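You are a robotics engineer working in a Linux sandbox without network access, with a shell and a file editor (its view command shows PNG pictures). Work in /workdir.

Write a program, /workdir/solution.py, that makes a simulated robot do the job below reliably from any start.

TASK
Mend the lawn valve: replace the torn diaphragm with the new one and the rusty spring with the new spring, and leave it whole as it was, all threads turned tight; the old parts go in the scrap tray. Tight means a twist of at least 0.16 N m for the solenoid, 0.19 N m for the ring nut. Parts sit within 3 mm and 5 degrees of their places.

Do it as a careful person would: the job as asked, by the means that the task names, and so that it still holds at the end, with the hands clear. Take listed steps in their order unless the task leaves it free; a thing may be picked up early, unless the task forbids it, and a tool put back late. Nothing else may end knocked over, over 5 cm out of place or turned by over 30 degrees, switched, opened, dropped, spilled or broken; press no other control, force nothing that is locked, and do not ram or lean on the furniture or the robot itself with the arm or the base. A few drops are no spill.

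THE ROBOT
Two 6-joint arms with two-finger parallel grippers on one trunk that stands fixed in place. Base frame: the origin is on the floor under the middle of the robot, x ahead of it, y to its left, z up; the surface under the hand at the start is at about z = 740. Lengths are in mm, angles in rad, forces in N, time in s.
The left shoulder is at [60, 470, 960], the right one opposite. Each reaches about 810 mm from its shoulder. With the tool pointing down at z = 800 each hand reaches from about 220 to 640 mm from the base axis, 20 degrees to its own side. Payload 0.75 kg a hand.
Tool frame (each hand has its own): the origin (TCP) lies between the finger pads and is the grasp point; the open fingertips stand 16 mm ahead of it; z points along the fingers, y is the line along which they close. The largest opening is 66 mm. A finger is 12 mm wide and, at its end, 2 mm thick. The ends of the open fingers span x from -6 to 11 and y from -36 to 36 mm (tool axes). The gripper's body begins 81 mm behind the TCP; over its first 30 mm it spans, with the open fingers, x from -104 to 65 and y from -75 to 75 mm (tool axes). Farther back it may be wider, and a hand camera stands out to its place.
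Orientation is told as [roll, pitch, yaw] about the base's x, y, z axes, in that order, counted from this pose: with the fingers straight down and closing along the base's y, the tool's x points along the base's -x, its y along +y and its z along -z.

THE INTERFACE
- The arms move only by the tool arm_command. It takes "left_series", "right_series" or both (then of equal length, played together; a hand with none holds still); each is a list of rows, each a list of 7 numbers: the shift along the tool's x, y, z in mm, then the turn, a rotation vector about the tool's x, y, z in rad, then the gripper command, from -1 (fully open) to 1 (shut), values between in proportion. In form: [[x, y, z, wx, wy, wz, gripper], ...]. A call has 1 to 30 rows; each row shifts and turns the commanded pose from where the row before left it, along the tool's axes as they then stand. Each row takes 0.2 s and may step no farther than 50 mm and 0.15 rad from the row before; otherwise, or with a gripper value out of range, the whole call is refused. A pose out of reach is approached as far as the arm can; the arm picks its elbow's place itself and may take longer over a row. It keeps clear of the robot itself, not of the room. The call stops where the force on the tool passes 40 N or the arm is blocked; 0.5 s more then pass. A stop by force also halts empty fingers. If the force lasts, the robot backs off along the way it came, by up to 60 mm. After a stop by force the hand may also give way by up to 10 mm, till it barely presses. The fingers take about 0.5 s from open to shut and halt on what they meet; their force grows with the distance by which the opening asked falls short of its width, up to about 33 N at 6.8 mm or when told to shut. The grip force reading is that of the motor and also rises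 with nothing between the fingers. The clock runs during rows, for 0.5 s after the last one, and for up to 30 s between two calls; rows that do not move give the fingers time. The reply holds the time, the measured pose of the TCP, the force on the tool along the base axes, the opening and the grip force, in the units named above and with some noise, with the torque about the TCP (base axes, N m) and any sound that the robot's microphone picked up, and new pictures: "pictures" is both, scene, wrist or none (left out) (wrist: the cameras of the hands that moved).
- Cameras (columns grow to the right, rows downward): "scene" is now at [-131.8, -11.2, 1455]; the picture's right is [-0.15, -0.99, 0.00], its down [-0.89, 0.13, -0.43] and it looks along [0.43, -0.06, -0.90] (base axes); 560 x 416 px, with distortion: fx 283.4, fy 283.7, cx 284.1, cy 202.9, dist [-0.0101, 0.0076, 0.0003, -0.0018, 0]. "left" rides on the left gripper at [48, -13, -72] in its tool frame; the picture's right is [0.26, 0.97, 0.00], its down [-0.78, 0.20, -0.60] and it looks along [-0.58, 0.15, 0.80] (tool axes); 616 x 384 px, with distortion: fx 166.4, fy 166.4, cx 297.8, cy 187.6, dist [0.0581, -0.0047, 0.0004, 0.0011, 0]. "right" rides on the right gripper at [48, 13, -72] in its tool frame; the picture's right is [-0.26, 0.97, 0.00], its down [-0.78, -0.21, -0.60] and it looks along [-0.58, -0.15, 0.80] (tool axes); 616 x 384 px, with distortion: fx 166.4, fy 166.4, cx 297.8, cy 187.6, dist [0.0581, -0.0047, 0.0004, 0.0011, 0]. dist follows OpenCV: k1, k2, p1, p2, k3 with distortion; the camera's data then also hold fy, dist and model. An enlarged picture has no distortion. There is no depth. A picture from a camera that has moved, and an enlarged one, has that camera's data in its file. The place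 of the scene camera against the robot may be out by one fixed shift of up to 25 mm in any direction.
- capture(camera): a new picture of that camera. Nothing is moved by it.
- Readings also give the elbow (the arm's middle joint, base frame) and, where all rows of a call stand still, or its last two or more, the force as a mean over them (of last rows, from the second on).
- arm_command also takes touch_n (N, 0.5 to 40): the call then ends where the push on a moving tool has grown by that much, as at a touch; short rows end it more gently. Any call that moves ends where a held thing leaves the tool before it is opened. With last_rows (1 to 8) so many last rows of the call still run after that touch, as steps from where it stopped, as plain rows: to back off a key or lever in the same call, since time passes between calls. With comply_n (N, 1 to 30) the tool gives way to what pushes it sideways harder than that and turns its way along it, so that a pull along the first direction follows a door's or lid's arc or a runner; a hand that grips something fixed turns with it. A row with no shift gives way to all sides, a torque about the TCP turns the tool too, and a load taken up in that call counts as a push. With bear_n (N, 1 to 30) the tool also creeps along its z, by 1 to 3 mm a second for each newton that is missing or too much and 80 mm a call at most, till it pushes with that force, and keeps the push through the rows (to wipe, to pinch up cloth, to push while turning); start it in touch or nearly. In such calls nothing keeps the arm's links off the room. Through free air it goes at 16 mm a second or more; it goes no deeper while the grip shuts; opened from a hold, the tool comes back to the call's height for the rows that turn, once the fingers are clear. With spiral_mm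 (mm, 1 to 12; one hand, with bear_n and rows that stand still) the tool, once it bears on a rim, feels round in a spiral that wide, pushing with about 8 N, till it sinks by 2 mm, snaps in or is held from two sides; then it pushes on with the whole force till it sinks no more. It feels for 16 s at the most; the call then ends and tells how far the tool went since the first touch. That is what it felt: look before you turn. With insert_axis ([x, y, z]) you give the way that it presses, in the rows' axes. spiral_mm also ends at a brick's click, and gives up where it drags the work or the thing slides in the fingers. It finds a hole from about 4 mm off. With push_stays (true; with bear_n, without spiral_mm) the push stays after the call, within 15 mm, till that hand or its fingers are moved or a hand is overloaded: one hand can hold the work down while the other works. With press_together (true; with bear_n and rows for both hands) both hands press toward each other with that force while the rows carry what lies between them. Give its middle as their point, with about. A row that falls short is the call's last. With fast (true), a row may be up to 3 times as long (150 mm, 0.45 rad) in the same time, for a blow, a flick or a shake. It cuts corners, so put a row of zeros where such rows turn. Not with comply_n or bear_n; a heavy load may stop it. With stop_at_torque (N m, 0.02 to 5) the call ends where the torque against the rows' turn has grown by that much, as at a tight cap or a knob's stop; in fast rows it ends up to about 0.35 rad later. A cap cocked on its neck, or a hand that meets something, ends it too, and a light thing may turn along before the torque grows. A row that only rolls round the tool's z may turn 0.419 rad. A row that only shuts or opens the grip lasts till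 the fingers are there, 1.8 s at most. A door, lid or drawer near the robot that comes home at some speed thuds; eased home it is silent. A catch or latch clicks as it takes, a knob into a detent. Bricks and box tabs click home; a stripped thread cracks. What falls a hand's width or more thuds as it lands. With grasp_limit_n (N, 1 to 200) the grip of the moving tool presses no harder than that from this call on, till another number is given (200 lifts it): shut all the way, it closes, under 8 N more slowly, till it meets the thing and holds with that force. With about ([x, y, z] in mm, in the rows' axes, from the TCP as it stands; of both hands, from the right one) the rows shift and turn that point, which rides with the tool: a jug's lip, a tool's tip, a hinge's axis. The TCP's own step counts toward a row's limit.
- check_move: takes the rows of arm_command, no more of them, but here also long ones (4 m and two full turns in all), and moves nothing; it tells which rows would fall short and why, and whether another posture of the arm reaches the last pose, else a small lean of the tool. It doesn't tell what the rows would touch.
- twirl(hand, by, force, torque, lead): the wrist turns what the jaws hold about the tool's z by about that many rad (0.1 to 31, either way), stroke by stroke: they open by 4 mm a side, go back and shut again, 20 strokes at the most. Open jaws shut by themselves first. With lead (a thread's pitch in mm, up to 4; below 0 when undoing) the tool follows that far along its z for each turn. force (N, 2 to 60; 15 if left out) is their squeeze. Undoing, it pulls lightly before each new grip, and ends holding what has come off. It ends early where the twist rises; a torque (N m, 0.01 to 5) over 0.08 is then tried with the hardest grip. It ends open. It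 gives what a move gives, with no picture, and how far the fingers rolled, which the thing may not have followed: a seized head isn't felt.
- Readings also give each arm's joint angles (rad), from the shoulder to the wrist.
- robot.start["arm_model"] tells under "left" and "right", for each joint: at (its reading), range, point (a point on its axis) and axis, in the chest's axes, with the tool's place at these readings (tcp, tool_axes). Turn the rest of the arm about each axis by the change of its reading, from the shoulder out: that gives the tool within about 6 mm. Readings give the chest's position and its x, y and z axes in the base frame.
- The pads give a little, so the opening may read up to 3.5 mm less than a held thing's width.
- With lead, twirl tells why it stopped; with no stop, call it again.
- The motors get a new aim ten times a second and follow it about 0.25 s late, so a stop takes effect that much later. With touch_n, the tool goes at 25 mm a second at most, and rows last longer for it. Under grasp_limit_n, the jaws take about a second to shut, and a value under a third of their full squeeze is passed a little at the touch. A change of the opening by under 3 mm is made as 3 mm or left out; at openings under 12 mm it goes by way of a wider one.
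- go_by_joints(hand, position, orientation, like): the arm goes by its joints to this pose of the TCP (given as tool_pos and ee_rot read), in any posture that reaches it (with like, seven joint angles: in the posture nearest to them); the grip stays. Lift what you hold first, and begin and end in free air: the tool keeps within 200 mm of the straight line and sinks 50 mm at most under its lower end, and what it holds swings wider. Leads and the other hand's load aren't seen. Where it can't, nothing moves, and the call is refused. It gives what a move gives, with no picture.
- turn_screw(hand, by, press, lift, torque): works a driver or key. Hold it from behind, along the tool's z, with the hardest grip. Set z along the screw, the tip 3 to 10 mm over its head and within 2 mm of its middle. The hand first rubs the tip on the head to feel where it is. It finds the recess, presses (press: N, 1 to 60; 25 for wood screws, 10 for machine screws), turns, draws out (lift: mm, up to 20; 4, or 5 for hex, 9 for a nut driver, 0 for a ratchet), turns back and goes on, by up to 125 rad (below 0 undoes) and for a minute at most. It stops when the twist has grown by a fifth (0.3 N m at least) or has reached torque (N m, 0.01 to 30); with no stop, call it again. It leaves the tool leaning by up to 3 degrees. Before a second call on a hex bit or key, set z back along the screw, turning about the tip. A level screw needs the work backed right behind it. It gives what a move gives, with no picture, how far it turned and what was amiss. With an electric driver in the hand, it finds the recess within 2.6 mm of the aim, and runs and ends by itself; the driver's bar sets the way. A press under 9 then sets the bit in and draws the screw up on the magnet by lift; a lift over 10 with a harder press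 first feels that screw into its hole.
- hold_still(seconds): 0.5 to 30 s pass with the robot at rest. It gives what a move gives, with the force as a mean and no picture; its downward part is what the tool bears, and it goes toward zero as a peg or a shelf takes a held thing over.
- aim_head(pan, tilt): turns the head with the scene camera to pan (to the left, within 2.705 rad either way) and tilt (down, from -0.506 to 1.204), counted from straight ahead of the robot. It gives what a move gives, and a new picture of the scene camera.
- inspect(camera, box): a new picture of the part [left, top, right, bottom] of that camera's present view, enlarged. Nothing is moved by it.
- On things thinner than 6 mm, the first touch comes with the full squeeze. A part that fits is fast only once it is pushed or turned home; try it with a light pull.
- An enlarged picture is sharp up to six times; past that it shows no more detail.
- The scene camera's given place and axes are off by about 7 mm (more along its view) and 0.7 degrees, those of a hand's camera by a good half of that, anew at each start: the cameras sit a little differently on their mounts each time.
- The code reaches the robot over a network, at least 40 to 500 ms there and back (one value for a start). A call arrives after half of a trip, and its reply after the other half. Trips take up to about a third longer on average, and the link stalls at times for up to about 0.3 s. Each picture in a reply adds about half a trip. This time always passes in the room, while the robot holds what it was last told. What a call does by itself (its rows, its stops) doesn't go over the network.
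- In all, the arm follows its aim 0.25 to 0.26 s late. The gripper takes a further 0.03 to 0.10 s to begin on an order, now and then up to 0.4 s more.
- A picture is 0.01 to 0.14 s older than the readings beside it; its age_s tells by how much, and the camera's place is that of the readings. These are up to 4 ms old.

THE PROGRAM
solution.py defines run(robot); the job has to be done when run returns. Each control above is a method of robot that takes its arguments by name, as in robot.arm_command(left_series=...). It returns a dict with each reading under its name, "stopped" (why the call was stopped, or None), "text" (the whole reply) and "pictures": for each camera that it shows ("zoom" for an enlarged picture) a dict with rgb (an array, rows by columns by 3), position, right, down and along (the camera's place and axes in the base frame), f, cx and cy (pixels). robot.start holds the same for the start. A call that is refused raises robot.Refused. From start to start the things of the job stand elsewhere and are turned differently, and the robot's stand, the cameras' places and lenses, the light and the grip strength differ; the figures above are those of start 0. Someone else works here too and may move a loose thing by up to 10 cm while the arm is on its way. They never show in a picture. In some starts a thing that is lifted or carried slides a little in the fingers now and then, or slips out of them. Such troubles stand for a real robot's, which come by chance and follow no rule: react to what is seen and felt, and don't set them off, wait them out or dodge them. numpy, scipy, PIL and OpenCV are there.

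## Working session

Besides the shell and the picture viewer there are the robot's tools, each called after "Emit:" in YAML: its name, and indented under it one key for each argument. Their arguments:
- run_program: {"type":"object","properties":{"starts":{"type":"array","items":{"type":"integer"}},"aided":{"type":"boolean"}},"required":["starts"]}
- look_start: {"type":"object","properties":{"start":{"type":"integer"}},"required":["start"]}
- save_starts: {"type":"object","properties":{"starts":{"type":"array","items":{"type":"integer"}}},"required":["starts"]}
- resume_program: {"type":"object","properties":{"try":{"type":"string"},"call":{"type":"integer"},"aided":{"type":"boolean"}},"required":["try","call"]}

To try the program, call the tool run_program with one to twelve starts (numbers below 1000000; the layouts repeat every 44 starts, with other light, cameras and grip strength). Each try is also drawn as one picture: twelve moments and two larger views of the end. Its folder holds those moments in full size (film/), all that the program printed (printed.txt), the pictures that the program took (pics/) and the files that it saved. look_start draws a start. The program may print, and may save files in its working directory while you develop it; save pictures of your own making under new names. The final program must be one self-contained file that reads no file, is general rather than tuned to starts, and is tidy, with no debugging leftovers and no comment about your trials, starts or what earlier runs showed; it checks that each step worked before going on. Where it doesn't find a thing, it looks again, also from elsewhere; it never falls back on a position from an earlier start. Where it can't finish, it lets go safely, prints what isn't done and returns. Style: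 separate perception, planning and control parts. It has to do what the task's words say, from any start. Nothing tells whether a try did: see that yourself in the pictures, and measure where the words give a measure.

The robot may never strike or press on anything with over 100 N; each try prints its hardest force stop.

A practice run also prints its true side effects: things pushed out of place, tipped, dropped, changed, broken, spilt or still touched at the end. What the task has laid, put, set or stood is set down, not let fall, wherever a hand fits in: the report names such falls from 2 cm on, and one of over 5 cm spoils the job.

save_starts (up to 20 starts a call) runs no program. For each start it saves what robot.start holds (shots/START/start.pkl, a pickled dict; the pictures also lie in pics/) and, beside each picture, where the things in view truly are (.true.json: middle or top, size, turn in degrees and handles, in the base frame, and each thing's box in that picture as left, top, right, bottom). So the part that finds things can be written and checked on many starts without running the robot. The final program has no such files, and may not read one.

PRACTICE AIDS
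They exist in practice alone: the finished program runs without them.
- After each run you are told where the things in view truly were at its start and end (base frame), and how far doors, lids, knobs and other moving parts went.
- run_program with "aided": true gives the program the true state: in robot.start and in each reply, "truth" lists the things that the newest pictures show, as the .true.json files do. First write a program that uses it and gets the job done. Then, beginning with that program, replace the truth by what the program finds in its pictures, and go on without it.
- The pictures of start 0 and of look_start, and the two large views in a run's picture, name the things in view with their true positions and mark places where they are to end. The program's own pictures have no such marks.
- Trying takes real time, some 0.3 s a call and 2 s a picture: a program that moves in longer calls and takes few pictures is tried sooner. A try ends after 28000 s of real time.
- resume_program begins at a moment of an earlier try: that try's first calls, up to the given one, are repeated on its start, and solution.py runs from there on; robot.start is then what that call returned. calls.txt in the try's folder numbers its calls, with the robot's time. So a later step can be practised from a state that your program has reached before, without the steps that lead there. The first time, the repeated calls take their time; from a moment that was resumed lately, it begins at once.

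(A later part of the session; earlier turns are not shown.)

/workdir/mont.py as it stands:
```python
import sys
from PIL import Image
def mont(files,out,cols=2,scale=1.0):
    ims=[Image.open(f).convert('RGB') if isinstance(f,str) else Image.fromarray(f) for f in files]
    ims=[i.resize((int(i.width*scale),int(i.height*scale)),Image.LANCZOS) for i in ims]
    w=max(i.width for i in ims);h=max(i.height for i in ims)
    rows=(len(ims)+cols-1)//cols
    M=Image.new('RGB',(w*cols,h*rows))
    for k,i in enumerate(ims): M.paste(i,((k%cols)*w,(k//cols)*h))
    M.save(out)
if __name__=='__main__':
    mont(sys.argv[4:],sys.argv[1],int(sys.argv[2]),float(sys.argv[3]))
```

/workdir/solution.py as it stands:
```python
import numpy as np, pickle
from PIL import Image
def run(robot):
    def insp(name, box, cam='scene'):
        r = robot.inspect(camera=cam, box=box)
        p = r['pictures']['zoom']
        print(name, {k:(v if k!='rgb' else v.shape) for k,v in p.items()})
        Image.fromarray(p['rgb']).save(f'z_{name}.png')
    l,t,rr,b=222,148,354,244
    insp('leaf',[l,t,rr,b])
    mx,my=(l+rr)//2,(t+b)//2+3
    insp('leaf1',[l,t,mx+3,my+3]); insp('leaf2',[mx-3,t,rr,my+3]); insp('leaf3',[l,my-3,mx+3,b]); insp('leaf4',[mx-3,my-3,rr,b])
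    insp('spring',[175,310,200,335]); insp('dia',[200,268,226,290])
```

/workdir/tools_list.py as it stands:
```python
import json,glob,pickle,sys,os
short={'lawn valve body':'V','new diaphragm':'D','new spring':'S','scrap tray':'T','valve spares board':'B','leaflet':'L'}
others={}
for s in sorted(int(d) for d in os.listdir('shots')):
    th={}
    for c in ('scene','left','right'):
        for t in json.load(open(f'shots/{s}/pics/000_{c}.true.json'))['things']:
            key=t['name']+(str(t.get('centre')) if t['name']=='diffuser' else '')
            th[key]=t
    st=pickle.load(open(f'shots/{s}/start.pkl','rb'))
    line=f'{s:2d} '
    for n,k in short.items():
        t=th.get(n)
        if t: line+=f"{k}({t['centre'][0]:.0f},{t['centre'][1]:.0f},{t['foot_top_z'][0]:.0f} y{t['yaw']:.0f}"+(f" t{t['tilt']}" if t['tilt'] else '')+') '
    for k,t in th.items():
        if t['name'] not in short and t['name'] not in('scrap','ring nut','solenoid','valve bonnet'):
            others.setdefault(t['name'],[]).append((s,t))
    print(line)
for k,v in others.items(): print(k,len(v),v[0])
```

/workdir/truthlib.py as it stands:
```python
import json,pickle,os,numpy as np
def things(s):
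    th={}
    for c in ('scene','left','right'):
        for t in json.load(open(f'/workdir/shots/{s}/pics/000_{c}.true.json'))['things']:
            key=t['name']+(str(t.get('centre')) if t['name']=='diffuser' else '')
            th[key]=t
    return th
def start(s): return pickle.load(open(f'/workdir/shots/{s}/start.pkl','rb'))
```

```bash
mkdir -p /workdir/dev && cd /workdir
cat > dev/base.py <<'EOF'
import numpy as np, pickle, os, sys
from PIL import Image
from scipy.spatial.transform import Rotation as Rot
R0 = np.diag([-1.0, 1.0, -1.0])
def rot_of(rpy): return Rot.from_euler('xyz', rpy).as_matrix() @ R0
def rpy_of(R): return Rot.from_matrix(R @ R0.T).as_euler('xyz')
def rv(R): return Rot.from_matrix(R).as_rotvec()
def mat(v): return Rot.from_rotvec(v).as_matrix()
np.set_printoptions(precision=2, suppress=True, linewidth=160)
class Dev:
    def __init__(s, robot):
        s.robot = robot; s.r = robot.start; s.log = []; s.grip = {'left': -1, 'right': -1}
        s.cmd = {h: s.pose(h) for h in ('left', 'right')}
    def pose(s, h): return np.array(s.r[h + '_tool_pos'], float), rot_of(s.r[h + '_ee_rot'])
    def call(s, name, **kw):
        r = getattr(s.robot, name)(**kw)
        if 'left_tool_pos' in r: s.r = r
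        s.log.append((name, kw, r)); return r
    def show(s, h, tag=''):
        r = s.r
        print(tag, 't', r['time'], np.array(r[h + '_tool_pos']), np.degrees(r[h + '_ee_rot']), 'F', np.array(r[h + '_contact_force']), 'M', np.array(r[h + '_moment']), 'w', r[h + '_gripper_width'], r[h+'_grip_force'], r['stopped'] or '')
    def rows(s, h, p, R, step=25, turn=0.1, frm=None):
        p0, Ra = frm or s.cmd[h]; w = rv(Ra.T @ R); p = np.array(p, float)
        n = max(1, int(np.ceil(max(np.linalg.norm(p - p0) / step, np.linalg.norm(w) / turn))))
        out = []; Rc = Ra
        for i in range(n):
            out.append([*(Rc.T @ (p - p0) / n), *(w / n), s.grip[h]]); Rc = Rc @ mat(w / n)
        return [[float(x) for x in r] for r in out]
    def move(s, h, p, R, step=25, turn=0.1, **kw):
        rows = s.rows(h, p, R, step, turn)
        for i in range(0, len(rows), 30):
            r = s.call('arm_command', **{h + '_series': rows[i:i + 30]}, **kw)
        s.cmd[h] = (np.array(p, float), R); return r
    def settle(s, h, p, R, n=3):
        for i in range(n):
            pm, Rm = s.pose(h); pc, Rc = s.cmd[h]
            s.move(h, pc + (np.array(p) - pm), R @ Rm.T @ Rc); s.show(h, ' settle')
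    def snap(s, cam, name, box=None):
        r = s.call('inspect', camera=cam, box=box) if box is not None else s.call('capture', camera=cam)
        p = r['pictures']['zoom' if box is not None else cam]
        Image.fromarray(p['rgb']).save(f'z_{name}.png'); return p
    def save(s): pickle.dump(s.log, open('log.pkl', 'wb'))
EOF
cat > dev/e1.py <<'EOF'
def run(robot):
    print(os.getcwd(), os.path.exists('/workdir/dev/base.py'))
    d = Dev(robot); h='left'
    d.move('right', [300,-400,1000], rot_of([0,0,0]))
    R = rot_of([0,0,-0.6]); P=np.array([305,-13,960.])
    d.move(h, P, R); d.show(h,'moved')
    for i in range(3):
        d.call('arm_command', left_series=[[0,0,0,0,0,0,-1]]); d.show(h,'zero')
    print(d.r['text'])
    d.settle(h,P,R,4)
    for ax in range(3):
        for sg in (1,-1):
            for i in range(6):
                e=np.zeros(3); e[ax]=sg*1.0
                d.move(h,d.cmd[h][0]+e,d.cmd[h][1]); d.show(h,f'step {ax} {sg} {d.cmd[h][0]}')
    d.snap('left','a'); d.snap('left','a2',[200,60,400,190])
    P[2]=910; d.move(h,P,R); d.settle(h,P,R,2)
    r=d.call('capture',camera='left'); print(r['text'], r.keys())
    d.snap('left','b'); d.snap('left','b2',[150,40,400,200])
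    d.snap('scene','s',[200,60,340,200])
    d.save()
EOF
cat dev/base.py dev/e1.py > solution.py
```

```text
(no output)
```

Emit:
run_program:
  starts: [0]
  aided: true

```text
start 0: the program ran to its end; ended at 63 s after 54 calls; force stops 0; side effects: none; picture: runs/007_start0/film.png
truly, at the start (base frame, mm): lawn valve body middle [305.0, -13.0, 775.0], turned -59.0 degrees; new diaphragm middle [427.0, 162.0, 750.0], turned 12.0 degrees; new spring middle [284.0, 215.0, 760.0], turned -118.0 degrees; valve bonnet middle [305.0, -13.0, 823.0], turned -59.0 degrees; solenoid middle [305.0, -13.0, 856.0], turned -59.0 degrees; ring nut middle [305.0, -13.0, 810.0], turned -59.0 degrees; scrap top [379.0, -317.0, 744.0], turned -100.0 degrees; scrap tray middle [379.0, -317.0, 754.0], turned -100.0 degrees; diffuser middle [210.0, -200.0, 752.0], turned -79.0 degrees; valve spares board middle [304.0, 281.0, 744.0], turned -77.0 degrees; leaflet middle [667.0, -93.0, 873.0], turned -90.0 degrees; diffuser middle [410.0, -520.0, 752.0], turned -4.0 degrees
truly, at the end (base frame, mm): lawn valve body middle [305.0, -13.0, 775.0], turned -59.0 degrees; new diaphragm middle [427.0, 162.0, 750.0], turned 12.0 degrees; new spring middle [284.0, 215.0, 760.0], turned -118.0 degrees; valve bonnet middle [305.0, -13.0, 823.0], turned -59.0 degrees; solenoid middle [305.0, -13.0, 856.0], turned -59.0 degrees; ring nut middle [305.0, -13.0, 810.0], turned -59.0 degrees; scrap top [379.0, -317.0, 744.0], turned -100.0 degrees; diffuser middle [210.0, -200.0, 752.0], turned -79.0 degrees; scrap tray middle [379.0, -317.0, 754.0], turned -100.0 degrees; diffuser middle [410.0, -520.0, 752.0], turned -4.0 degrees; valve spares board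 middle [304.0, 281.0, 744.0], turned -77.0 degrees; carbon mini cartridge middle [530.0, -560.0, 783.0], turned 10.0 degrees; leaflet middle [667.0, -93.0, 873.0], turned -90.0 degrees
303.4 -10.3 949.4] [  0.69   0.97 -34.72] F [-0.4  1.4 -2.2] M [-0.1   0.03 -0.03] w 66.0 0.0 
step 1 -1 [303.2 -11.5 958.9] t 36.9 [303.4 -10.4 949.7] [  0.57   0.92 -34.72] F [ 0.5  1.3 -2.9] M [-0.08  0.01 -0.03] w 66.0 0.1 
step 1 -1 [303.2 -12.5 958.9] t 38.0 [304.1 -11.8 954. ] [  0.4    0.52 -34.72] F [-3.5  6.8 -2.7] M [-0.08  0.   -0.04] w 66.0 0.0 
step 1 -1 [303.2 -13.5 958.9] t 39.2 [304.6 -13.  957.6] [  0.23   0.23 -34.66] F [-4.7  8.5 -3.3] M [-0.08  0.01 -0.06] w 66.0 0.1 
step 1 -1 [303.2 -14.5 958.9] t 40.3 [304.6 -13.2 957.9] [  0.23   0.23 -34.66] F [-4.1  9.6 -2.6] M [-0.09  0.01 -0.08] w 66.0 0.1 
step 2 1 [303.2 -14.5 959.9] t 41.5 [305.1 -14.6 960.4] [  0.11   0.   -34.72] F [-5.2 11.  -2. ] M [-0.11  0.01 -0.06] w 66.0 0.0 
step 2 1 [303.2 -14.5 960.9] t 42.6 [304.9 -14.3 960.5] [  0.23   0.11 -34.72] F [-3.5  9.1 -2.8] M [-0.09 -0.02 -0.05] w 66.0 0.1 
step 2 1 [303.2 -14.5 961.9] t 43.8 [304.7 -14.1 960.5] [  0.17   0.17 -34.66] F [-1.6  7.5 -2.7] M [-0.1  0.  -0.1] w 66.0 0.1 
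step 2 1 [303.2 -14.5 962.9] t 45.1 [304.7 -14.2 960.6] [  0.17   0.17 -34.66] F [-3.1  7.  -1.5] M [-0.08  0.   -0.07] w 66.0 0.0 
step 2 1 [303.2 -14.5 963.9] t 46.2 [304.2 -13.6 960.7] [  0.29   0.29 -34.66] F [-4.1  6.8 -3.3] M [-0.07 -0.03 -0.09] w 66.0 0.0 
step 2 1 [303.2 -14.5 964.9] t 47.5 [304.7 -14.1 964.1] [  0.17   0.11 -34.66] F [-2.6  5.6 -0.7] M [-0.03  0.   -0.04] w 66.0 0.1 
step 2 -1 [303.2 -14.5 963.9] t 48.6 [304.8 -14.5 964. ] [  0.17   0.   -34.66] F [ 1.1  0.5 -0.1] M [ 0.09  0.03 -0.04] w 66.0 0.0 
step 2 -1 [303.2 -14.5 962.9] t 49.8 [304.8 -14.9 964.2] [  0.06  -0.11 -34.66] F [0.1 1.2 0.9] M [ 0.07  0.04 -0.05] w 66.0 0.0 
step 2 -1 [303.2 -14.5 961.9] t 50.9 [305.2 -15.3 963. ] [  0.    -0.23 -34.72] F [ 2.4 -3.4  2.5] M [ 0.11  0.09 -0.06] w 66.0 0.1 
step 2 -1 [303.2 -14.5 960.9] t 52.1 [305.2 -15.5 962.8] [  0.    -0.23 -34.72] F [ 0.9 -0.7  2. ] M [ 0.04  0.06 -0.09] w 66.0 0.2 
step 2 -1 [303.2 -14.5 959.9] t 53.2 [305.4 -15.6 961.1] [  0.    -0.23 -34.72] F [ 2.2 -3.5  2.3] M [ 0.08  0.03 -0.08] w 66.0 0.0 
step 2 -1 [303.2 -14.5 958.9] t 54.3 [305.2 -15.7 960. ] [  0.    -0.23 -34.72] F [ 2.1 -3.5  2.2] M [ 0.11  0.03 -0.1 ] w 66.0 0.0 
 settle t 58.5 [304.1 -13.8 910.3] [  0.    -0.11 -34.61] F [ 0.  -1.5  1.9] M [ 0.08 -0.04 -0.07] w 66.0 0.0 
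 settle t 59.7 [304.6 -13.2 908.8] [  0.11  -0.06 -34.61] F [ 1.6 -1.8  2.3] M [ 0.12  0.   -0.05] w 66.0 0.0 
taken dict_keys(['stopped', 'text', 'taken', 'truth', 'pictures'])
```

```bash
cd /workdir; cut -c1-170 runs/007_start0/printed.txt | head -60; cd runs/007_start0; python3 ../../mont.py ../../view/a.png 2 1.2 z_a.png z_a2.png z_b.png z_b2.png z_s.png
```

```text
/workdir/runs/007_start0 True
moved t 4.7 [306.1 -10.8 960. ] [  0.23   0.11 -33.92] F [-5.  11.8 -2.6] M [ 0.02 -0.05  0.06] w 66.0 0.1 
zero t 5.9 [306.2 -11.5 960.2] [  0.11   0.   -34.03] F [-4.9 10.9 -2.7] M [-0.05 -0.03  0.06] w 66.0 0.1 
zero t 7.0 [306.2 -11.6 960.3] [  0.11   0.   -34.03] F [-4.2 10.2 -2.6] M [-0.04 -0.06  0.11] w 66.0 0.1 
zero t 8.2 [306.2 -11.8 960.3] [  0.11  -0.11 -34.03] F [-5.7  9.5 -1.8] M [-0.02 -0.01  0.09] w 66.0 0.0 
time: 8.2
left_tool_pos: [306.2, -11.8, 960.3]
left_ee_rot: [0.002, -0.002, -0.594]
left_contact_force: [-5.7, 9.5, -1.8]
left_mean force: [-4.97, 9.56, -1.89]
left_moment: [-0.02, -0.01, 0.09]
left_gripper_width: 66.0
left_grip_force: 0.0
left_joint angles: [1.1, 0.714, 0.0, 0.815, -0.002, 1.613, 0.504]
left_elbow: [169.8, 255.0, 1148.0]
right_tool_pos: [300.9, -397.8, 999.5]
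right_ee_rot: [0.009, 0.0, -0.005]
right_contact_force: [3.9, 2.1, 0.7]
right_mean force: [3.55, 2.58, 1.12]
right_moment: [-0.11, 0.06, -0.08]
right_gripper_width: 66.0
right_grip_force: 0.1
right_joint angles: [0.286, -0.335, 0.0, 2.119, 0.009, 1.354, 0.288]
right_elbow: [19.9, -482.0, 1263.0]
left joints allow a turn about the tool's z of: [3.491, -2.443]
chest position: [-0.0, -0.0, 960.1]
chest axes: [[1.0, 0.0, 0.0], [0.0, 1.0, 0.0], [0.0, 0.0, 1.0]]
head pan, tilt: [-0.148, 1.121]
 settle t 9.3 [305.8 -12.5 960.2] [  0.11   0.   -34.09] F [-5.  10.3 -3.3] M [-0.02 -0.06  0.01] w 66.0 0.0 
 settle t 10.4 [304.8 -13.1 960.4] [ -0.11   0.11 -34.61] F [-5.1  9.7 -2.8] M [ 0.04 -0.07  0.08] w 66.0 0.0 
 settle t 11.6 [305.  -13.1 960.2] [  0.     0.   -34.72] F [-5.3 12.2 -2.9] M [-0.09 -0.01 -0.1 ] w 66.0 0.1 
 settle t 12.7 [304.9 -13.3 960.1] [  0.11   0.   -34.72] F [-5.4 10.5 -2.7] M [-0.08  0.   -0.06] w 66.0 0.1 
step 0 1 [304.2 -14.5 958.9] t 13.8 [305.3 -14.  959.2] [  0.11   0.   -34.72] F [-5.1 11.2 -2.8] M [-0.1   0.02 -0.03] w 66.0 0.0 
step 0 1 [305.2 -14.5 958.9] t 15.0 [305.5 -14.4 958.7] [  0.11   0.   -34.72] F [-6.  11.5 -2.1] M [-0.08  0.01  0.03] w 66.0 0.0 
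step 0 1 [306.2 -14.5 958.9] t 16.2 [305.4 -14.7 959.6] [  0.11   0.   -34.72] F [-6.1 11.2 -2.2] M [-0.07 -0.01  0.  ] w 66.0 0.0 
step 0 1 [307.2 -14.5 958.9] t 17.3 [305.5 -14.8 959.2] [  0.11   0.   -34.72] F [-6.5 11.3 -3.1] M [-0.06  0.01  0.03] w 66.0 0.0 
step 0 1 [308.2 -14.5 958.9] t 18.5 [306.1 -15.6 959.4] [  0.11   0.   -34.72] F [-6.  10.8 -2.9] M [-0.03 -0.01  0.03] w 66.0 0.1 
step 0 1 [309.2 -14.5 958.9] t 19.6 [306.  -15.6 960.4] [  0.11   0.   -34.72] F [-6.4 10.5 -3.9] M [-0.08  0.01  0.06] w 66.0 0.0 
step 0 -1 [308.2 -14.5 958.9] t 20.8 [306.1 -15.6 960.3] [  0.11   0.   -34.72] F [-2.1  4.3  0.1] M [0.07 0.06 0.05] w 66.0 0.0 
step 0 -1 [307.2 -14.5 958.9] t 21.9 [306.4 -16.  960.2] [  0.    -0.11 -34.72] F [ 0.2 -1.6  1.4] M [0.07 0.06 0.03] w 66.0 0.1 
step 0 -1 [306.2 -14.5 958.9] t 23.1 [306.6 -16.  960.1] [  0.    -0.17 -34.72] F [ 2.  -3.4  1.7] M [0.05 0.07 0.  ] w 66.0 0.0 
step 0 -1 [305.2 -14.5 958.9] t 24.2 [306.6 -16.1 958.8] [  0.    -0.06 -34.72] F [ 2.9 -5.3  1.9] M [0.07 0.05 0.01] w 66.0 0.0 
step 0 -1 [304.2 -14.5 958.9] t 25.4 [306.2 -15.4 956.8] [  0.11   0.11 -34.72] F [-0.2 -1.6  0.4] M [-0.06 -0.01 -0.05] w 66.0 0.1 
step 0 -1 [303.2 -14.5 958.9] t 26.5 [306.1 -15.3 956.9] [  0.23   0.11 -34.72] F [0.4 0.4 0.4] M [-0.09  0.05 -0.08] w 66.0 0.0 
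step 1 1 [303.2 -13.5 958.9] t 27.7 [305.4 -13.9 952.5] [  0.4    0.52 -34.66] F [ 5.3 -9.2  1.7] M [ 0.07  0.06 -0.03] w 66.0 0.1 
step 1 1 [303.2 -12.5 958.9] t 28.9 [305.2 -13.8 952.3] [  0.4    0.52 -34.66] F [  5.4 -10.8   1.6] M [ 0.03  0.08 -0.06] w 66.0 0.1 
step 1 1 [303.2 -11.5 958.9] t 30.1 [304.4 -12.6 949.3] [  0.57   0.8  -34.72] F [  6.3 -13.    2.4] M [ 0.07  0.07 -0.05] w 66.0 0.1 
step 1 1 [303.2 -10.5 958.9] t 31.2 [303.9 -12.  949.2] [  0.57   0.92 -34.72] F [  6.5 -12.9   1.4] M [ 0.06  0.06 -0.01] w 66.0 0.1 
step 1 1 [303.2  -9.5 958.9] t 32.3 [303.6 -11.2 949. ] [  0.57   0.92 -34.72] F [  6.7 -12.7   0.8] M [ 0.08  0.06 -0.02] w 66.0 0.0 
step 1 1 [303.2  -8.5 958.9] t 33.4 [303.5 -11.  949. ] [  0.57   0.92 -34.72] F [  6.4 -11.9   1.6] M [0.07 0.06 0.02] w 66.0 0.2 
step 1 -1 [303.2  -9.5 958.9] t 34.6 [303.4 -10.8 949. ] [  0.57   0.8  -34.72] F [  5.9 -11.8   1.6] M [0.05 0.08 0.05] w 66.0 0.0 
step 1 -1 [303.2 -10.5 958.9] t 35.8 [303.4 -10.3 949.4] [  0.69   0.97 -34.72] F [-0.4  1.4 -2.2] M [-0.1   0.03 -0.03] w 66.0 0.0 
step 1 -1 [303.2 -11.5 958.9] t 36.9 [303.4 -10.4 949.7] [  0.57   0.92 -34.72] F [ 0.5  1.3 -2.9] M [-0.08  0.01 -0.03] w 66.0 0.1 
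step 1 -1 [303.2 -12.5 958.9] t 38.0 [304.1 -11.8 954. ] [  0.4    0.52 -34.72] F [-3.5  6.8 -2.7] M [-0.08  0.   -0.04] w 66.0 0.0 
step 1 -1 [303.2 -13.5 958.9] t 39.2 [304.6 -13.  957.6] [  0.23   0.23 -34.66] F [-4.7  8.5 -3.3] M [-0.08  0.01 -0.06] w 66.0 0.1 
step 1 -1 [303.2 -14.5 958.9] t 40.3 [304.6 -13.2 957.9] [  0.23   0.23 -34.66] F [-4.1  9.6 -2.6] M [-0.09  0.01 -0.08] w 66.0 0.1 
step 2 1 [303.2 -14.5 959.9] t 41.5 [305.1 -14.6 960.4] [  0.11   0.   -34.72] F [-5.2 11.  -2. ] M [-0.11  0.01 -0.06] w 66.0 0.0 
step 2 1 [303.2 -14.5 960.9] t 42.6 [304.9 -14.3 960.5] [  0.23   0.11 -34.72] F [-3.5  9.1 -2.8] M [-0.09 -0.02 -0.05] w 66.0 0.1 
step 2 1 [303.2 -14.5 961.9] t 43.8 [304.7 -14.1 960.5] [  0.17   0.17 -34.66] F [-1.6  7.5 -2.7] M [-0.1  0.  -0.1] w 66.0 0.1 
step 2 1 [303.2 -14.5 962.9] t 45.1 [304.7 -14.2 960.6] [  0.17   0.17 -34.66] F [-3.1  7.  -1.5] M [-0.08  0.   -0.07] w 66.0 0.0 
```

View /workdir/view/a.png

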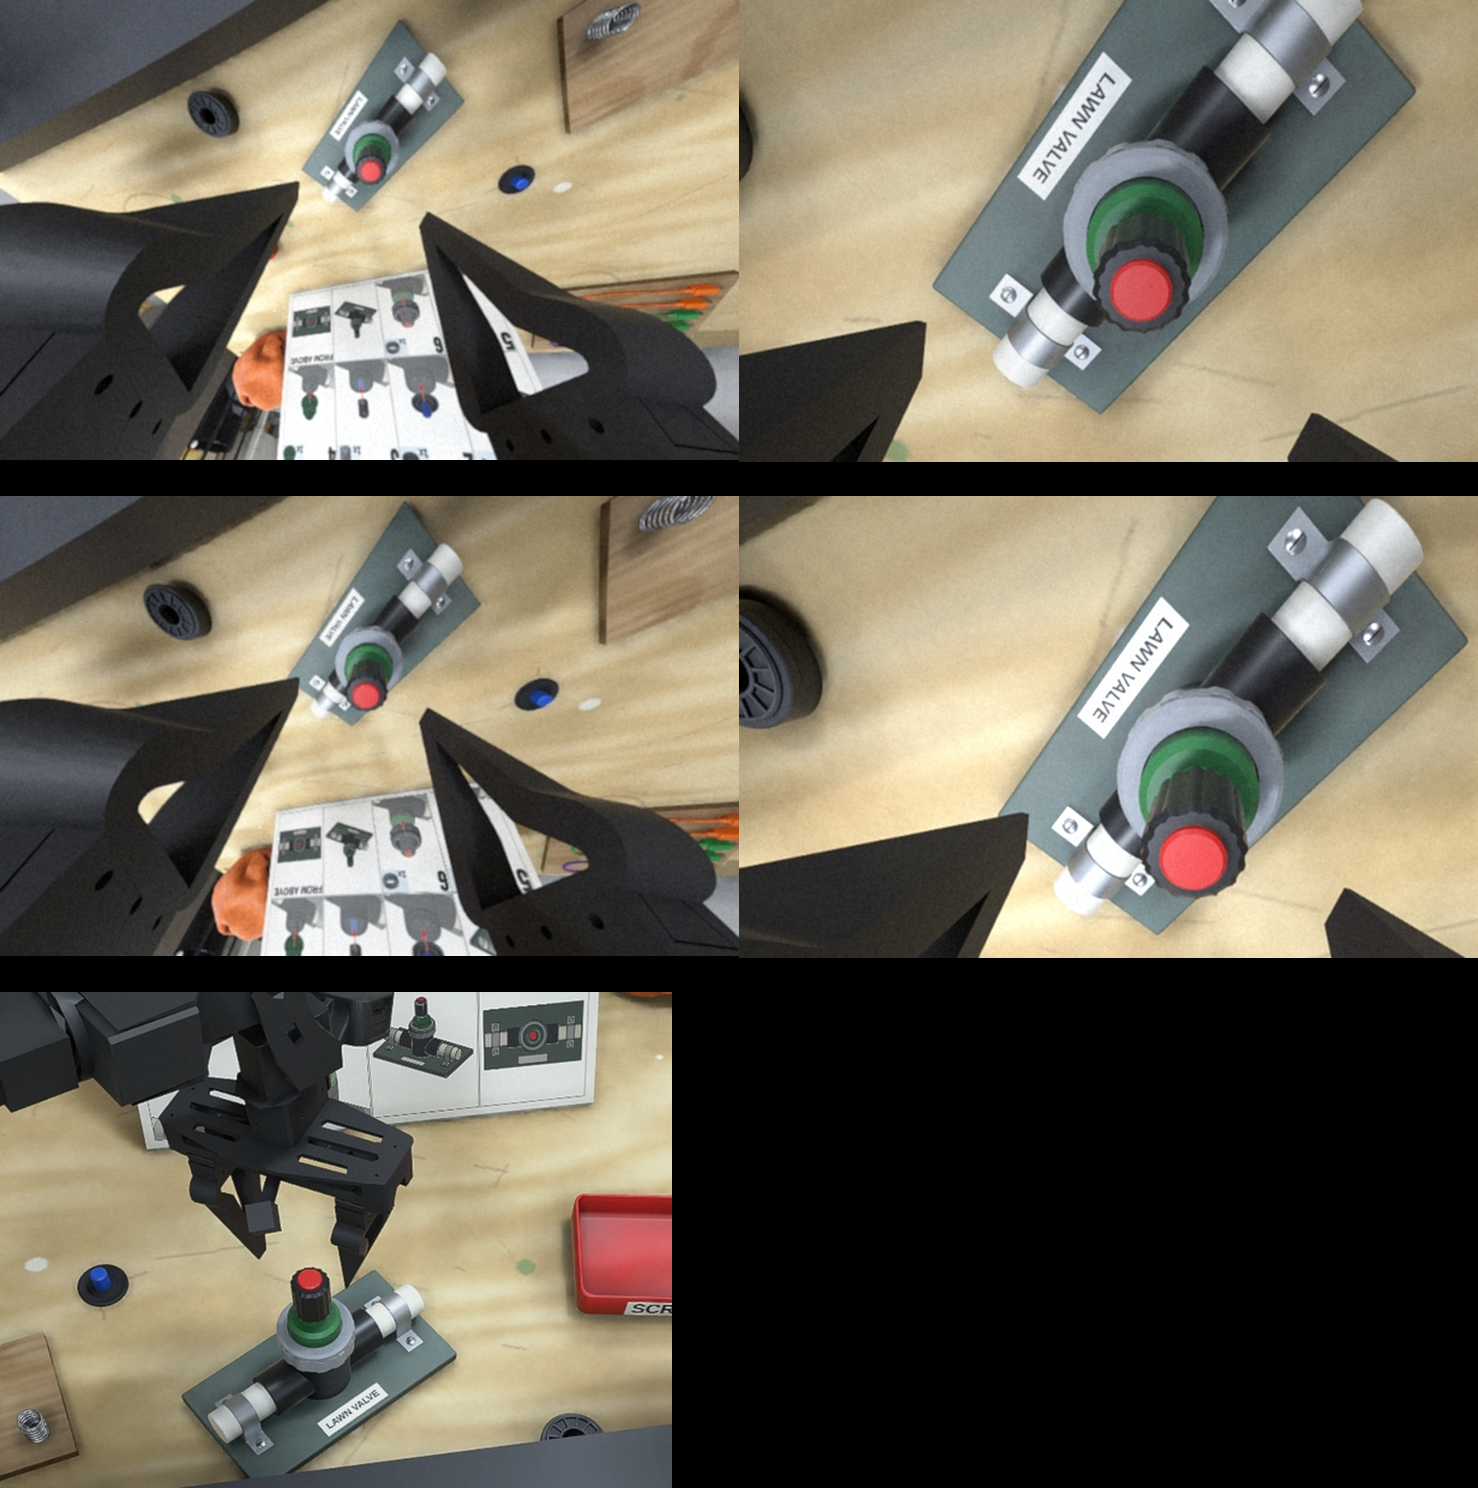

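```bash
cd /workdir; cat > dev/kin.py <<'EOF'
class Kin:
    def __init__(s, model, chest=(0,0,960.)):
        s.use=[0,1,3,4,5,6]
        s.q0=np.array(model['at'])[s.use]; s.P=np.array(model['point'])[s.use]+np.array(chest)
        A=np.array(model['axis'])[s.use]; s.A=A/np.linalg.norm(A,axis=1)[:,None]
        s.tcp=np.array(model['tcp'])+np.array(chest); U,_,V=np.linalg.svd(np.array(model['tool_axes']).T); s.R=U@V
        s.rng=np.array(model['range'])[s.use]
    def fk(s,q,jac=False):
        R=np.eye(3); t=np.zeros(3); ax=[]; pt=[]
        for a,p,d in zip(s.A,s.P,np.asarray(q)-s.q0):
            ax.append(R@a); pt.append(R@p+t)
            M=mat(a*d); t=t+R@(p-M@p); R=R@M
        p=R@s.tcp+t; Rt=R@s.R
        if not jac: return p,Rt
        J=np.array([np.r_[np.cross(a,p-c),a] for a,c in zip(ax,pt)]).T
        return p,Rt,J
    def ik(s,p,R,q):
        q=np.array(q,float)
        for i in range(60):
            pp,RR,J=s.fk(q,True); e=np.r_[p-pp,rv(R@RR.T)*200]; J=J.copy(); J[3:]*=200
            dq=np.linalg.solve(J.T@J+1.0*np.eye(6),J.T@e); q+=dq*min(1,0.3/max(abs(dq).max(),1e-9))
            if abs(dq).max()<1e-7: break
        return q
EOF
cat > dev/an1.py <<'EOF'
exec(open('/workdir/dev/base.py').read()); exec(open('/workdir/dev/kin.py').read())
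sys.path.insert(0,'/workdir')
from truthlib import *
st=start(0); log=pickle.load(open('/workdir/runs/007_start0/log.pkl','rb'))
K=Kin(st['arm_model']['left'])
p=np.array(st['left_tool_pos']);R=rot_of(st['left_ee_rot'])
for name,kw,r in log:
    if 'left_series' not in kw: continue
    for row in kw['left_series']:
        p=p+R@row[:3]; R=R@mat(row[3:6])
    q=np.array(r['left_joint angles'])[K.use]
    qc=K.ik(p,R,q); pm,Rm=K.fk(q)
    print(np.round(qc*1000).astype(int), np.round((qc-q)*1000).astype(int), pm-r['left_tool_pos'], r['left_contact_force'])
EOF
python3 dev/an1.py
```

```text
[1101  717  812    0 1614  501] [  1   5 -10   2   1  -5] [-0.78 -0.1  -0.56] [-5.0, 11.8, -2.6]
[1101  717  812    0 1614  501] [ 1  3 -5  2  1 -3] [-0.46 -0.24 -0.35] [-4.9, 10.9, -2.7]
[1101  717  812    0 1614  501] [ 1  3 -5  2  1 -3] [-0.46 -0.14 -0.45] [-4.2, 10.2, -2.6]
[1101  717  812    0 1614  501] [ 1  3 -3  2  1 -3] [-0.29 -0.27  0.15] [-5.7, 9.5, -1.8]
[1103  720  806    3 1617  497] [ 3  3 -6  5  3 -7] [ 0.28  0.11 -0.48] [-5.0, 10.3, -3.3]
[1104  720  808    5 1615  493] [ 3  3 -4  2  1 -3] [-0.09  0.01 -0.68] [-5.1, 9.7, -2.8]
[1105  719  811    2 1612  497] [ 4  2  1  2 -4  1] [0.23 0.3  0.12] [-5.3, 12.2, -2.9]
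[1105  718  813    2 1610  503] [ 4 -1  3  2 -6  7] [ 0.33  0.5  -0.86] [-5.4, 10.5, -2.7]
[1103  721  808    2 1612  502] [ 0 -2  5  2 -6  6] [-0.63 -0.1  -0.03] [-5.1, 11.2, -2.8]
[1102  723  803    2 1615  500] [-1 -1  2  2 -3  4] [-0.66 -0.03  0.52] [-6.0, 11.5, -2.1]
[1100  726  799    2 1617  498] [-3  0  3  4 -4  2] [-0.06  0.16  0.04] [-6.1, 11.2, -2.2]
[1098  728  794    2 1619  497] [-5  0  0  4 -2  1] [ 0.01 -0.07 -0.05] [-6.5, 11.3, -3.1]
[1097  731  789    2 1621  495] [-6 -2  4  4 -4 -1] [-0.21 -0.04 -0.27] [-6.0, 10.8, -2.9]
[1095  734  784    2 1623  493] [-8  1  4  4 -5 -3] [ 0.04 -0.32  0.22] [-6.4, 10.5, -3.9]
[1097  731  789    2 1621  495] [-4 -2  9  4 -7 -1] [0.91 0.17 0.32] [-2.1, 4.3, 0.1]
[1098  728  794    2 1619  497] [-3 -5 14  4 -8  1] [0.7  0.4  0.42] [0.2, -1.6, 1.4]
[1100  726  799    2 1617  498] [-1 -7 17  4 -8  2] [ 0.51  0.37 -0.08] [2.0, -3.4, 1.7]
[1102  723  803    2 1615  500] [  1 -10  18   4  -6   4] [0.63 0.24 0.33] [2.9, -5.3, 1.9]
[1103  721  808    2 1612  502] [  2 -12  16   4  -8   6] [0.53 0.52 0.23] [-0.2, -1.6, 0.4]
[1105  718  813    2 1610  503] [  4 -15  21   4 -10   7] [0.63 0.42 0.13] [0.4, 0.4, 0.4]
[1104  713  822    2 1606  502] [  1 -20  14   4  -7   6] [-0.37 -0.03 -0.26] [5.3, -9.2, 1.7]
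[1103  708  831    2 1602  502] [  0 -25  21   4 -11   6] [-0.34  0.21 -0.65] [5.4, -10.8, 1.6]
[1102  703  839    2 1599  501] [ -1 -28  19   4  -8   5] [ 0.14 -0.35  0.45] [6.3, -13.0, 2.4]
[1102  698  848    2 1595  500] [ -1 -30  21   4  -9   4] [ 0.31 -0.3   0.08] [6.5, -12.9, 1.4]
[1101  694  857    2 1591  499] [ -2 -29  21   4  -9   3] [ 0.2  -0.29  0.3 ] [6.7, -12.7, 0.8]
[1100  689  865    2 1587  498] [ -3 -32  25   4 -12   2] [0.05 0.01 0.19] [6.4, -11.9, 1.6]
[1101  694  857    2 1591  499] [ -2 -27  14   4  -6   3] [ 0.06 -0.01 -0.71] [5.9, -11.8, 1.6]
[1102  698  848    2 1595  500] [ -1 -23   7   4  -5   4] [-0.03 -0.33 -0.5 ] [-0.4, 1.4, -2.2]
[1102  703  839    2 1599  501] [ -1 -16  -2   4  -3   5] [-0.2   0.11  0.28] [0.5, 1.3, -2.9]
[1103  708  831    2 1602  502] [  0 -13   5   4  -5   6] [-0.04 -0.19 -0.63] [-3.5, 6.8, -2.7]
[1104  713  822    2 1606  502] [ 1 -8  9  4 -8  6] [-0.06  0.04 -0.34] [-4.7, 8.5, -3.3]
[1105  718  813    2 1610  503] [ 2 -3  1  4 -4  7] [ 0.03  0.07 -0.34] [-4.1, 9.6, -2.6]
[1105  718  809    2 1614  503] [ 2 -8 15  4 -9  7] [ 0.23  0.09 -0.16] [-5.2, 11.0, -2.0]
[1105  719  805    2 1617  503] [  2  -7  11   4 -10   7] [ 0.07  0.5  -0.26] [-3.5, 9.1, -2.8]
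[1105  719  801    2 1621  503] [ 2 -7  7  4 -7  7] [ 0.18  0.48 -0.26] [-1.6, 7.5, -2.7]
[1105  719  797    2 1625  503] [ 2 -7  5  4 -3  7] [0.34 0.25 0.24] [-3.1, 7.0, -1.5]
[1105  720  794    2 1628  503] [ 2 -6  2  4 -4  6] [0.48 0.36 0.14] [-4.1, 6.8, -3.3]
[1105  720  790    2 1632  503] [ 2 -6 10  4 -7  6] [0.34 0.16 0.33] [-2.6, 5.6, -0.7]
[1105  720  794    2 1628  503] [ 2 -6 14  4 -9  6] [0.42 0.2  0.43] [1.1, 0.5, -0.1]
[1105  719  797    2 1625  503] [  2  -7  17   4 -10   6] [0.6  0.25 0.23] [0.1, 1.2, 0.9]
[1105  719  801    2 1621  503] [ 0 -7 17  4 -7  6] [-0.47 -0.45  0.23] [2.4, -3.4, 2.5]
[1105  719  805    2 1617  503] [  0  -7  21   4 -11   6] [-0.47 -0.25  0.43] [0.9, -0.7, 2.0]
[1105  718  809    2 1614  503] [ 0 -8 18  4 -7  6] [-0.61 -0.25  0.04] [2.2, -3.5, 2.3]
[1105  718  813    2 1610  503] [ 0 -8 19  4 -8  6] [-0.39 -0.2   0.24] [2.1, -3.5, 2.2]
[1101  726  962    0 1455  501] [-2  3 11  2 -6  4] [ 0.35  0.14 -0.18] [1.3, -1.3, 2.9]
[1099  731  969    3 1451  504] [-4  5  9  3 -5  7] [0.24 0.37 0.21] [0.0, -1.5, 1.9]
[1097  732  969    4 1452  505] [-6  2  7  4 -2  8] [-0.39  0.01 -1.06] [1.6, -1.8, 2.3]
```

```bash
cd /workdir
cat > dev/e2.py <<'EOF'
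def run(robot):
    d = Dev(robot); h='left'
    d.move('right', [300,-400,1000], rot_of([0,0,0]))
    # fingertips over bare table
    R = rot_of([0,0,0]); d.move(h,[380,120,900],R)
    for g in (-1,-0.5,0,0.5,1):
        d.grip[h]=g; d.call('arm_command', left_series=[[0,0,0,0,0,0,g]]*4); d.show(h,'g')
        d.snap(h,f'f{g}',[225,130,385,230])
        if g in(-1,0): d.snap(h,f'fw{g}',[100,100,500,350])
    d.grip[h]=-1
    d.move(h,[380,120,930],R)
    P=np.array([305,-13,930.])
    for k,yaw in enumerate((-0.6,0.4,1.4,-1.6,-2.6,-0.6)):
        R = rot_of([0,0,yaw]); d.move(h,P,R); d.settle(h,P,R,1)
        d.snap(h,f'v{k}',[170,10,430,200]); d.snap(h,f'w{k}',[250,95,370,190])
    d.snap('scene','s',[200,60,340,200])
    for k,dp in enumerate(([60,0,0],[-50,0,0],[0,70,0],[0,0,80])):
        d.move(h,P+dp,R); d.snap(h,f'u{k}',[150,0,450,220])
    d.save()
EOF
cat dev/base.py dev/e2.py > solution.py
```

```text
(no output)
```

Emit:
run_program:
  starts: [0]
  aided: true

```text
start 0: the program ran to its end; ended at 74 s after 49 calls; force stops 0; side effects: none; picture: runs/008_start0/film.png
truly, at the start (base frame, mm): lawn valve body middle [305.0, -13.0, 775.0], turned -59.0 degrees; new diaphragm middle [427.0, 162.0, 750.0], turned 12.0 degrees; new spring middle [284.0, 215.0, 760.0], turned -118.0 degrees; valve bonnet middle [305.0, -13.0, 823.0], turned -59.0 degrees; solenoid middle [305.0, -13.0, 856.0], turned -59.0 degrees; ring nut middle [305.0, -13.0, 810.0], turned -59.0 degrees; scrap top [379.0, -317.0, 744.0], turned -100.0 degrees; scrap tray middle [379.0, -317.0, 754.0], turned -100.0 degrees; diffuser middle [210.0, -200.0, 752.0], turned -79.0 degrees; valve spares board middle [304.0, 281.0, 744.0], turned -77.0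 degrees; leaflet middle [667.0, -93.0, 873.0], turned -90.0 degrees; diffuser middle [410.0, -520.0, 752.0], turned -4.0 degrees
truly, at the end (base frame, mm): lawn valve body middle [305.0, -13.0, 775.0], turned -59.0 degrees; new diaphragm middle [427.0, 162.0, 750.0], turned 12.0 degrees; new spring middle [284.0, 215.0, 760.0], turned -118.0 degrees; valve bonnet middle [305.0, -13.0, 823.0], turned -59.0 degrees; solenoid middle [305.0, -13.0, 856.0], turned -59.0 degrees; ring nut middle [305.0, -13.0, 810.0], turned -59.0 degrees; scrap top [379.0, -317.0, 744.0], turned -100.0 degrees; scrap tray middle [379.0, -317.0, 754.0], turned -100.0 degrees; diffuser middle [410.0, -520.0, 752.0], turned -4.0 degrees; diffuser middle [210.0, -200.0, 752.0], turned -79.0 degrees; carbon mini cartridge middle [530.0, -560.0, 783.0], turned 10.0 degrees; valve spares board middle [304.0, 281.0, 744.0], turned -77.0 degrees; leaflet middle [667.0, -93.0, 873.0], turned -90.0 degrees
g t 6.8 [379.3 117.4 902. ] [-0.46 -0.11 -0.23] F [ 1.4 -1.1  0.9] M [0.13 0.02 0.02] w 66.0 0.1 
g t 10.3 [378.6 118.  901.6] [-0.29  0.11 -0.17] F [-2.4  1.5  0.6] M [-0.03 -0.08  0.06] w 49.9 0.1 
g t 13.0 [379.  117.7 901.4] [-0.4   0.   -0.17] F [-2.   1.8  1.2] M [-0.09 -0.09  0.06] w 33.0 0.0 
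g t 16.6 [379.4 118.5 901.1] [-0.17 -0.11 -0.17] F [0.2 0.7 0.7] M [-0.02  0.   -0.05] w 16.1 0.1 
g t 19.3 [378.6 118.  901. ] [-0.4   0.17 -0.23] F [-1.3  0.8  1.1] M [-0.03 -0.09  0.03] w 0.0 25.9 
 settle t 25.1 [305.8 -13.4 929.8] [  0.     0.   -34.09] F [-6.  10.7 -2.3] M [-0.09  0.01  0.08] w 65.8 0.0 
 settle t 30.9 [305.5 -13.2 925.8] [ 0.4   0.11 22.92] F [  5.9 -10.2   0.8] M [-0.06  0.   -0.05] w 65.8 0.0 
 settle t 36.5 [306.4 -14.4 927.6] [ 0.    0.   80.21] F [ 3.9 -7.7  0.7] M [0.08 0.08 0.01] w 65.8 0.0 
 settle t 47.6 [305.6 -12.9 925.8] [ -0.11   0.17 -91.79] F [ 4.2 -8.1  1.3] M [0.1  0.07 0.1 ] w 65.8 0.0 
 settle t 53.2 [305.9 -14.2 926.8] [   0.11    0.11 -149.08] F [ 4.3 -8.3  1.5] M [0.04 0.1  0.05] w 65.8 0.1 
 settle t 61.1 [304.9 -12.7 926.8] [  0.34   0.4  -34.21] F [-1.9  7.  -2.7] M [-0.04 -0.1  -0.11] w 65.8 0.0
```

```bash
cd /workdir/runs/008_start0; python3 ../../mont.py ../../view/a.png 2 1.2 z_f-1.png z_f0.png z_f0.5.png z_f1.png z_fw-1.png z_w1.png
```

```text
(no output)
```

View /workdir/view/a.png

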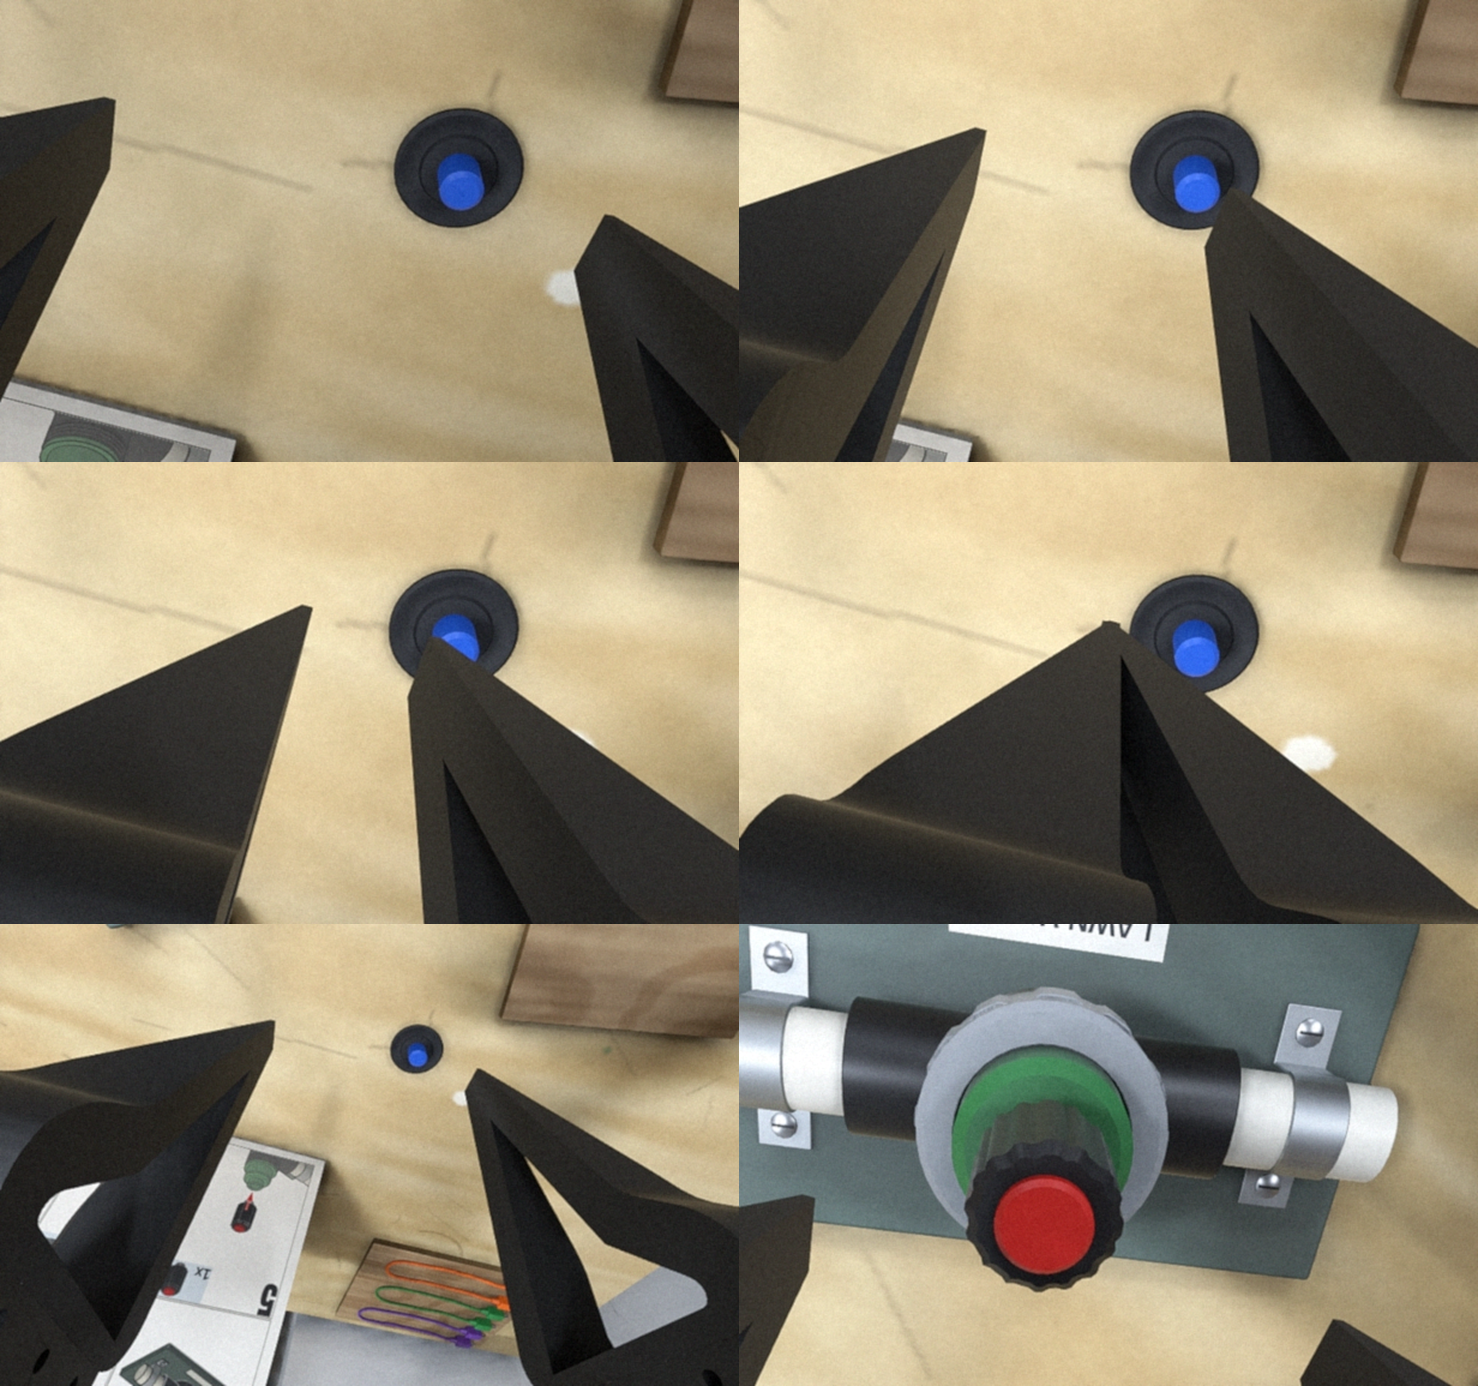

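```bash
cd /workdir; cat > dev/an2.py <<'EOF'
exec(open('/workdir/dev/base.py').read())
log=pickle.load(open('/workdir/runs/008_start0/log.pkl','rb'))
pics=[];last=None
for name,kw,r in log:
    if 'left_tool_pos' in r: last=r
    if name=='inspect': pics.append((r['pictures']['zoom'],last,kw))
pickle.dump(pics,open('/workdir/dev/pics8.pkl','wb'))
def cam(p,r):
    R=rot_of(r['left_ee_rot']); A=np.array([p['right'],p['down'],p['along']])
    return R.T@(p['position']-r['left_tool_pos']), A@R
C=[];AA=[]
for p,r,kw in pics:
    if kw['camera']=='left':
        c,A=cam(p,r); C.append(c); AA.append(A)
print(np.mean(C,0),np.std(C,0)); np.set_printoptions(precision=4); print(np.mean(AA,0),np.std(AA,0).max())
c=np.mean(C,0);A=np.mean(AA,0)
def ray(p,u,v): 
    d=A.T@np.array([(u-p['cx'])/p['f'],(v-p['cy'])/p['f'],1]); return d
def onplane(p,u,v,y):
    d=ray(p,u,v); return c+d*(y-c[1])/d[1]
np.set_printoptions(precision=1)
P={-1:pics[0],-0.5:pics[2],0:pics[3],0.5:pics[5],1:pics[6],'w':pics[1]}
print([(k,v[0]['f'],v[0]['rgb'].shape,v[1]['left_gripper_width']) for k,v in P.items()])
def tri(obs):
    M=np.zeros((3,3));b=np.zeros(3)
    for k,u,v,sg in obs:
        p,r,_=P[k]; d=ray(p,u/1.2,v/1.2); d/=np.linalg.norm(d); o=c-np.array([0,sg*r['left_gripper_width']/2,0])
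        N=np.eye(3)-np.outer(d,d); M+=N;b+=N@o
    return np.linalg.solve(M,b)
print('A +x inner', tri([(-1,115,100,-1),(0,986-739,130,-1),(0.5,312,607-461,-1)]))
print('A -x inner', tri([(-1,110,168,-1),(0,973-739,197,-1)]))
print('B +x inner', tri([(-1,605,215,1),(0,1230-739,188,1),(0.5,431,636-461,1)]))
print('B -x inner', tri([(-1,574,270,1),(0,1205-739,247,1),(0.5,408,698-461,1)]))
EOF
python3 dev/an2.py
```

```text
[ 48.42 -11.93 -72.97] [0.59 0.63 0.21]
[[ 0.2576  0.9663  0.0002]
 [-0.7751  0.2068 -0.597 ]
 [-0.5769  0.1536  0.8022]] 0.0008864782385498843
[(-1, 644.2, (385, 616, 3), 66.0), (-0.5, 644.2, (385, 616, 3), 49.9), (0, 644.2, (385, 616, 3), 33.0), (0.5, 644.2, (385, 616, 3), 16.1), (1, 644.2, (385, 616, 3), 0.0), ('w', 265.6, (385, 616, 3), 66.0)]
A +x inner [ 2.3  5.  15.6]
A -x inner [-7.9  5.2 15.9]
B +x inner [ 2.4  4.9 15.5]
B -x inner [-7.7  5.1 15.7]
```

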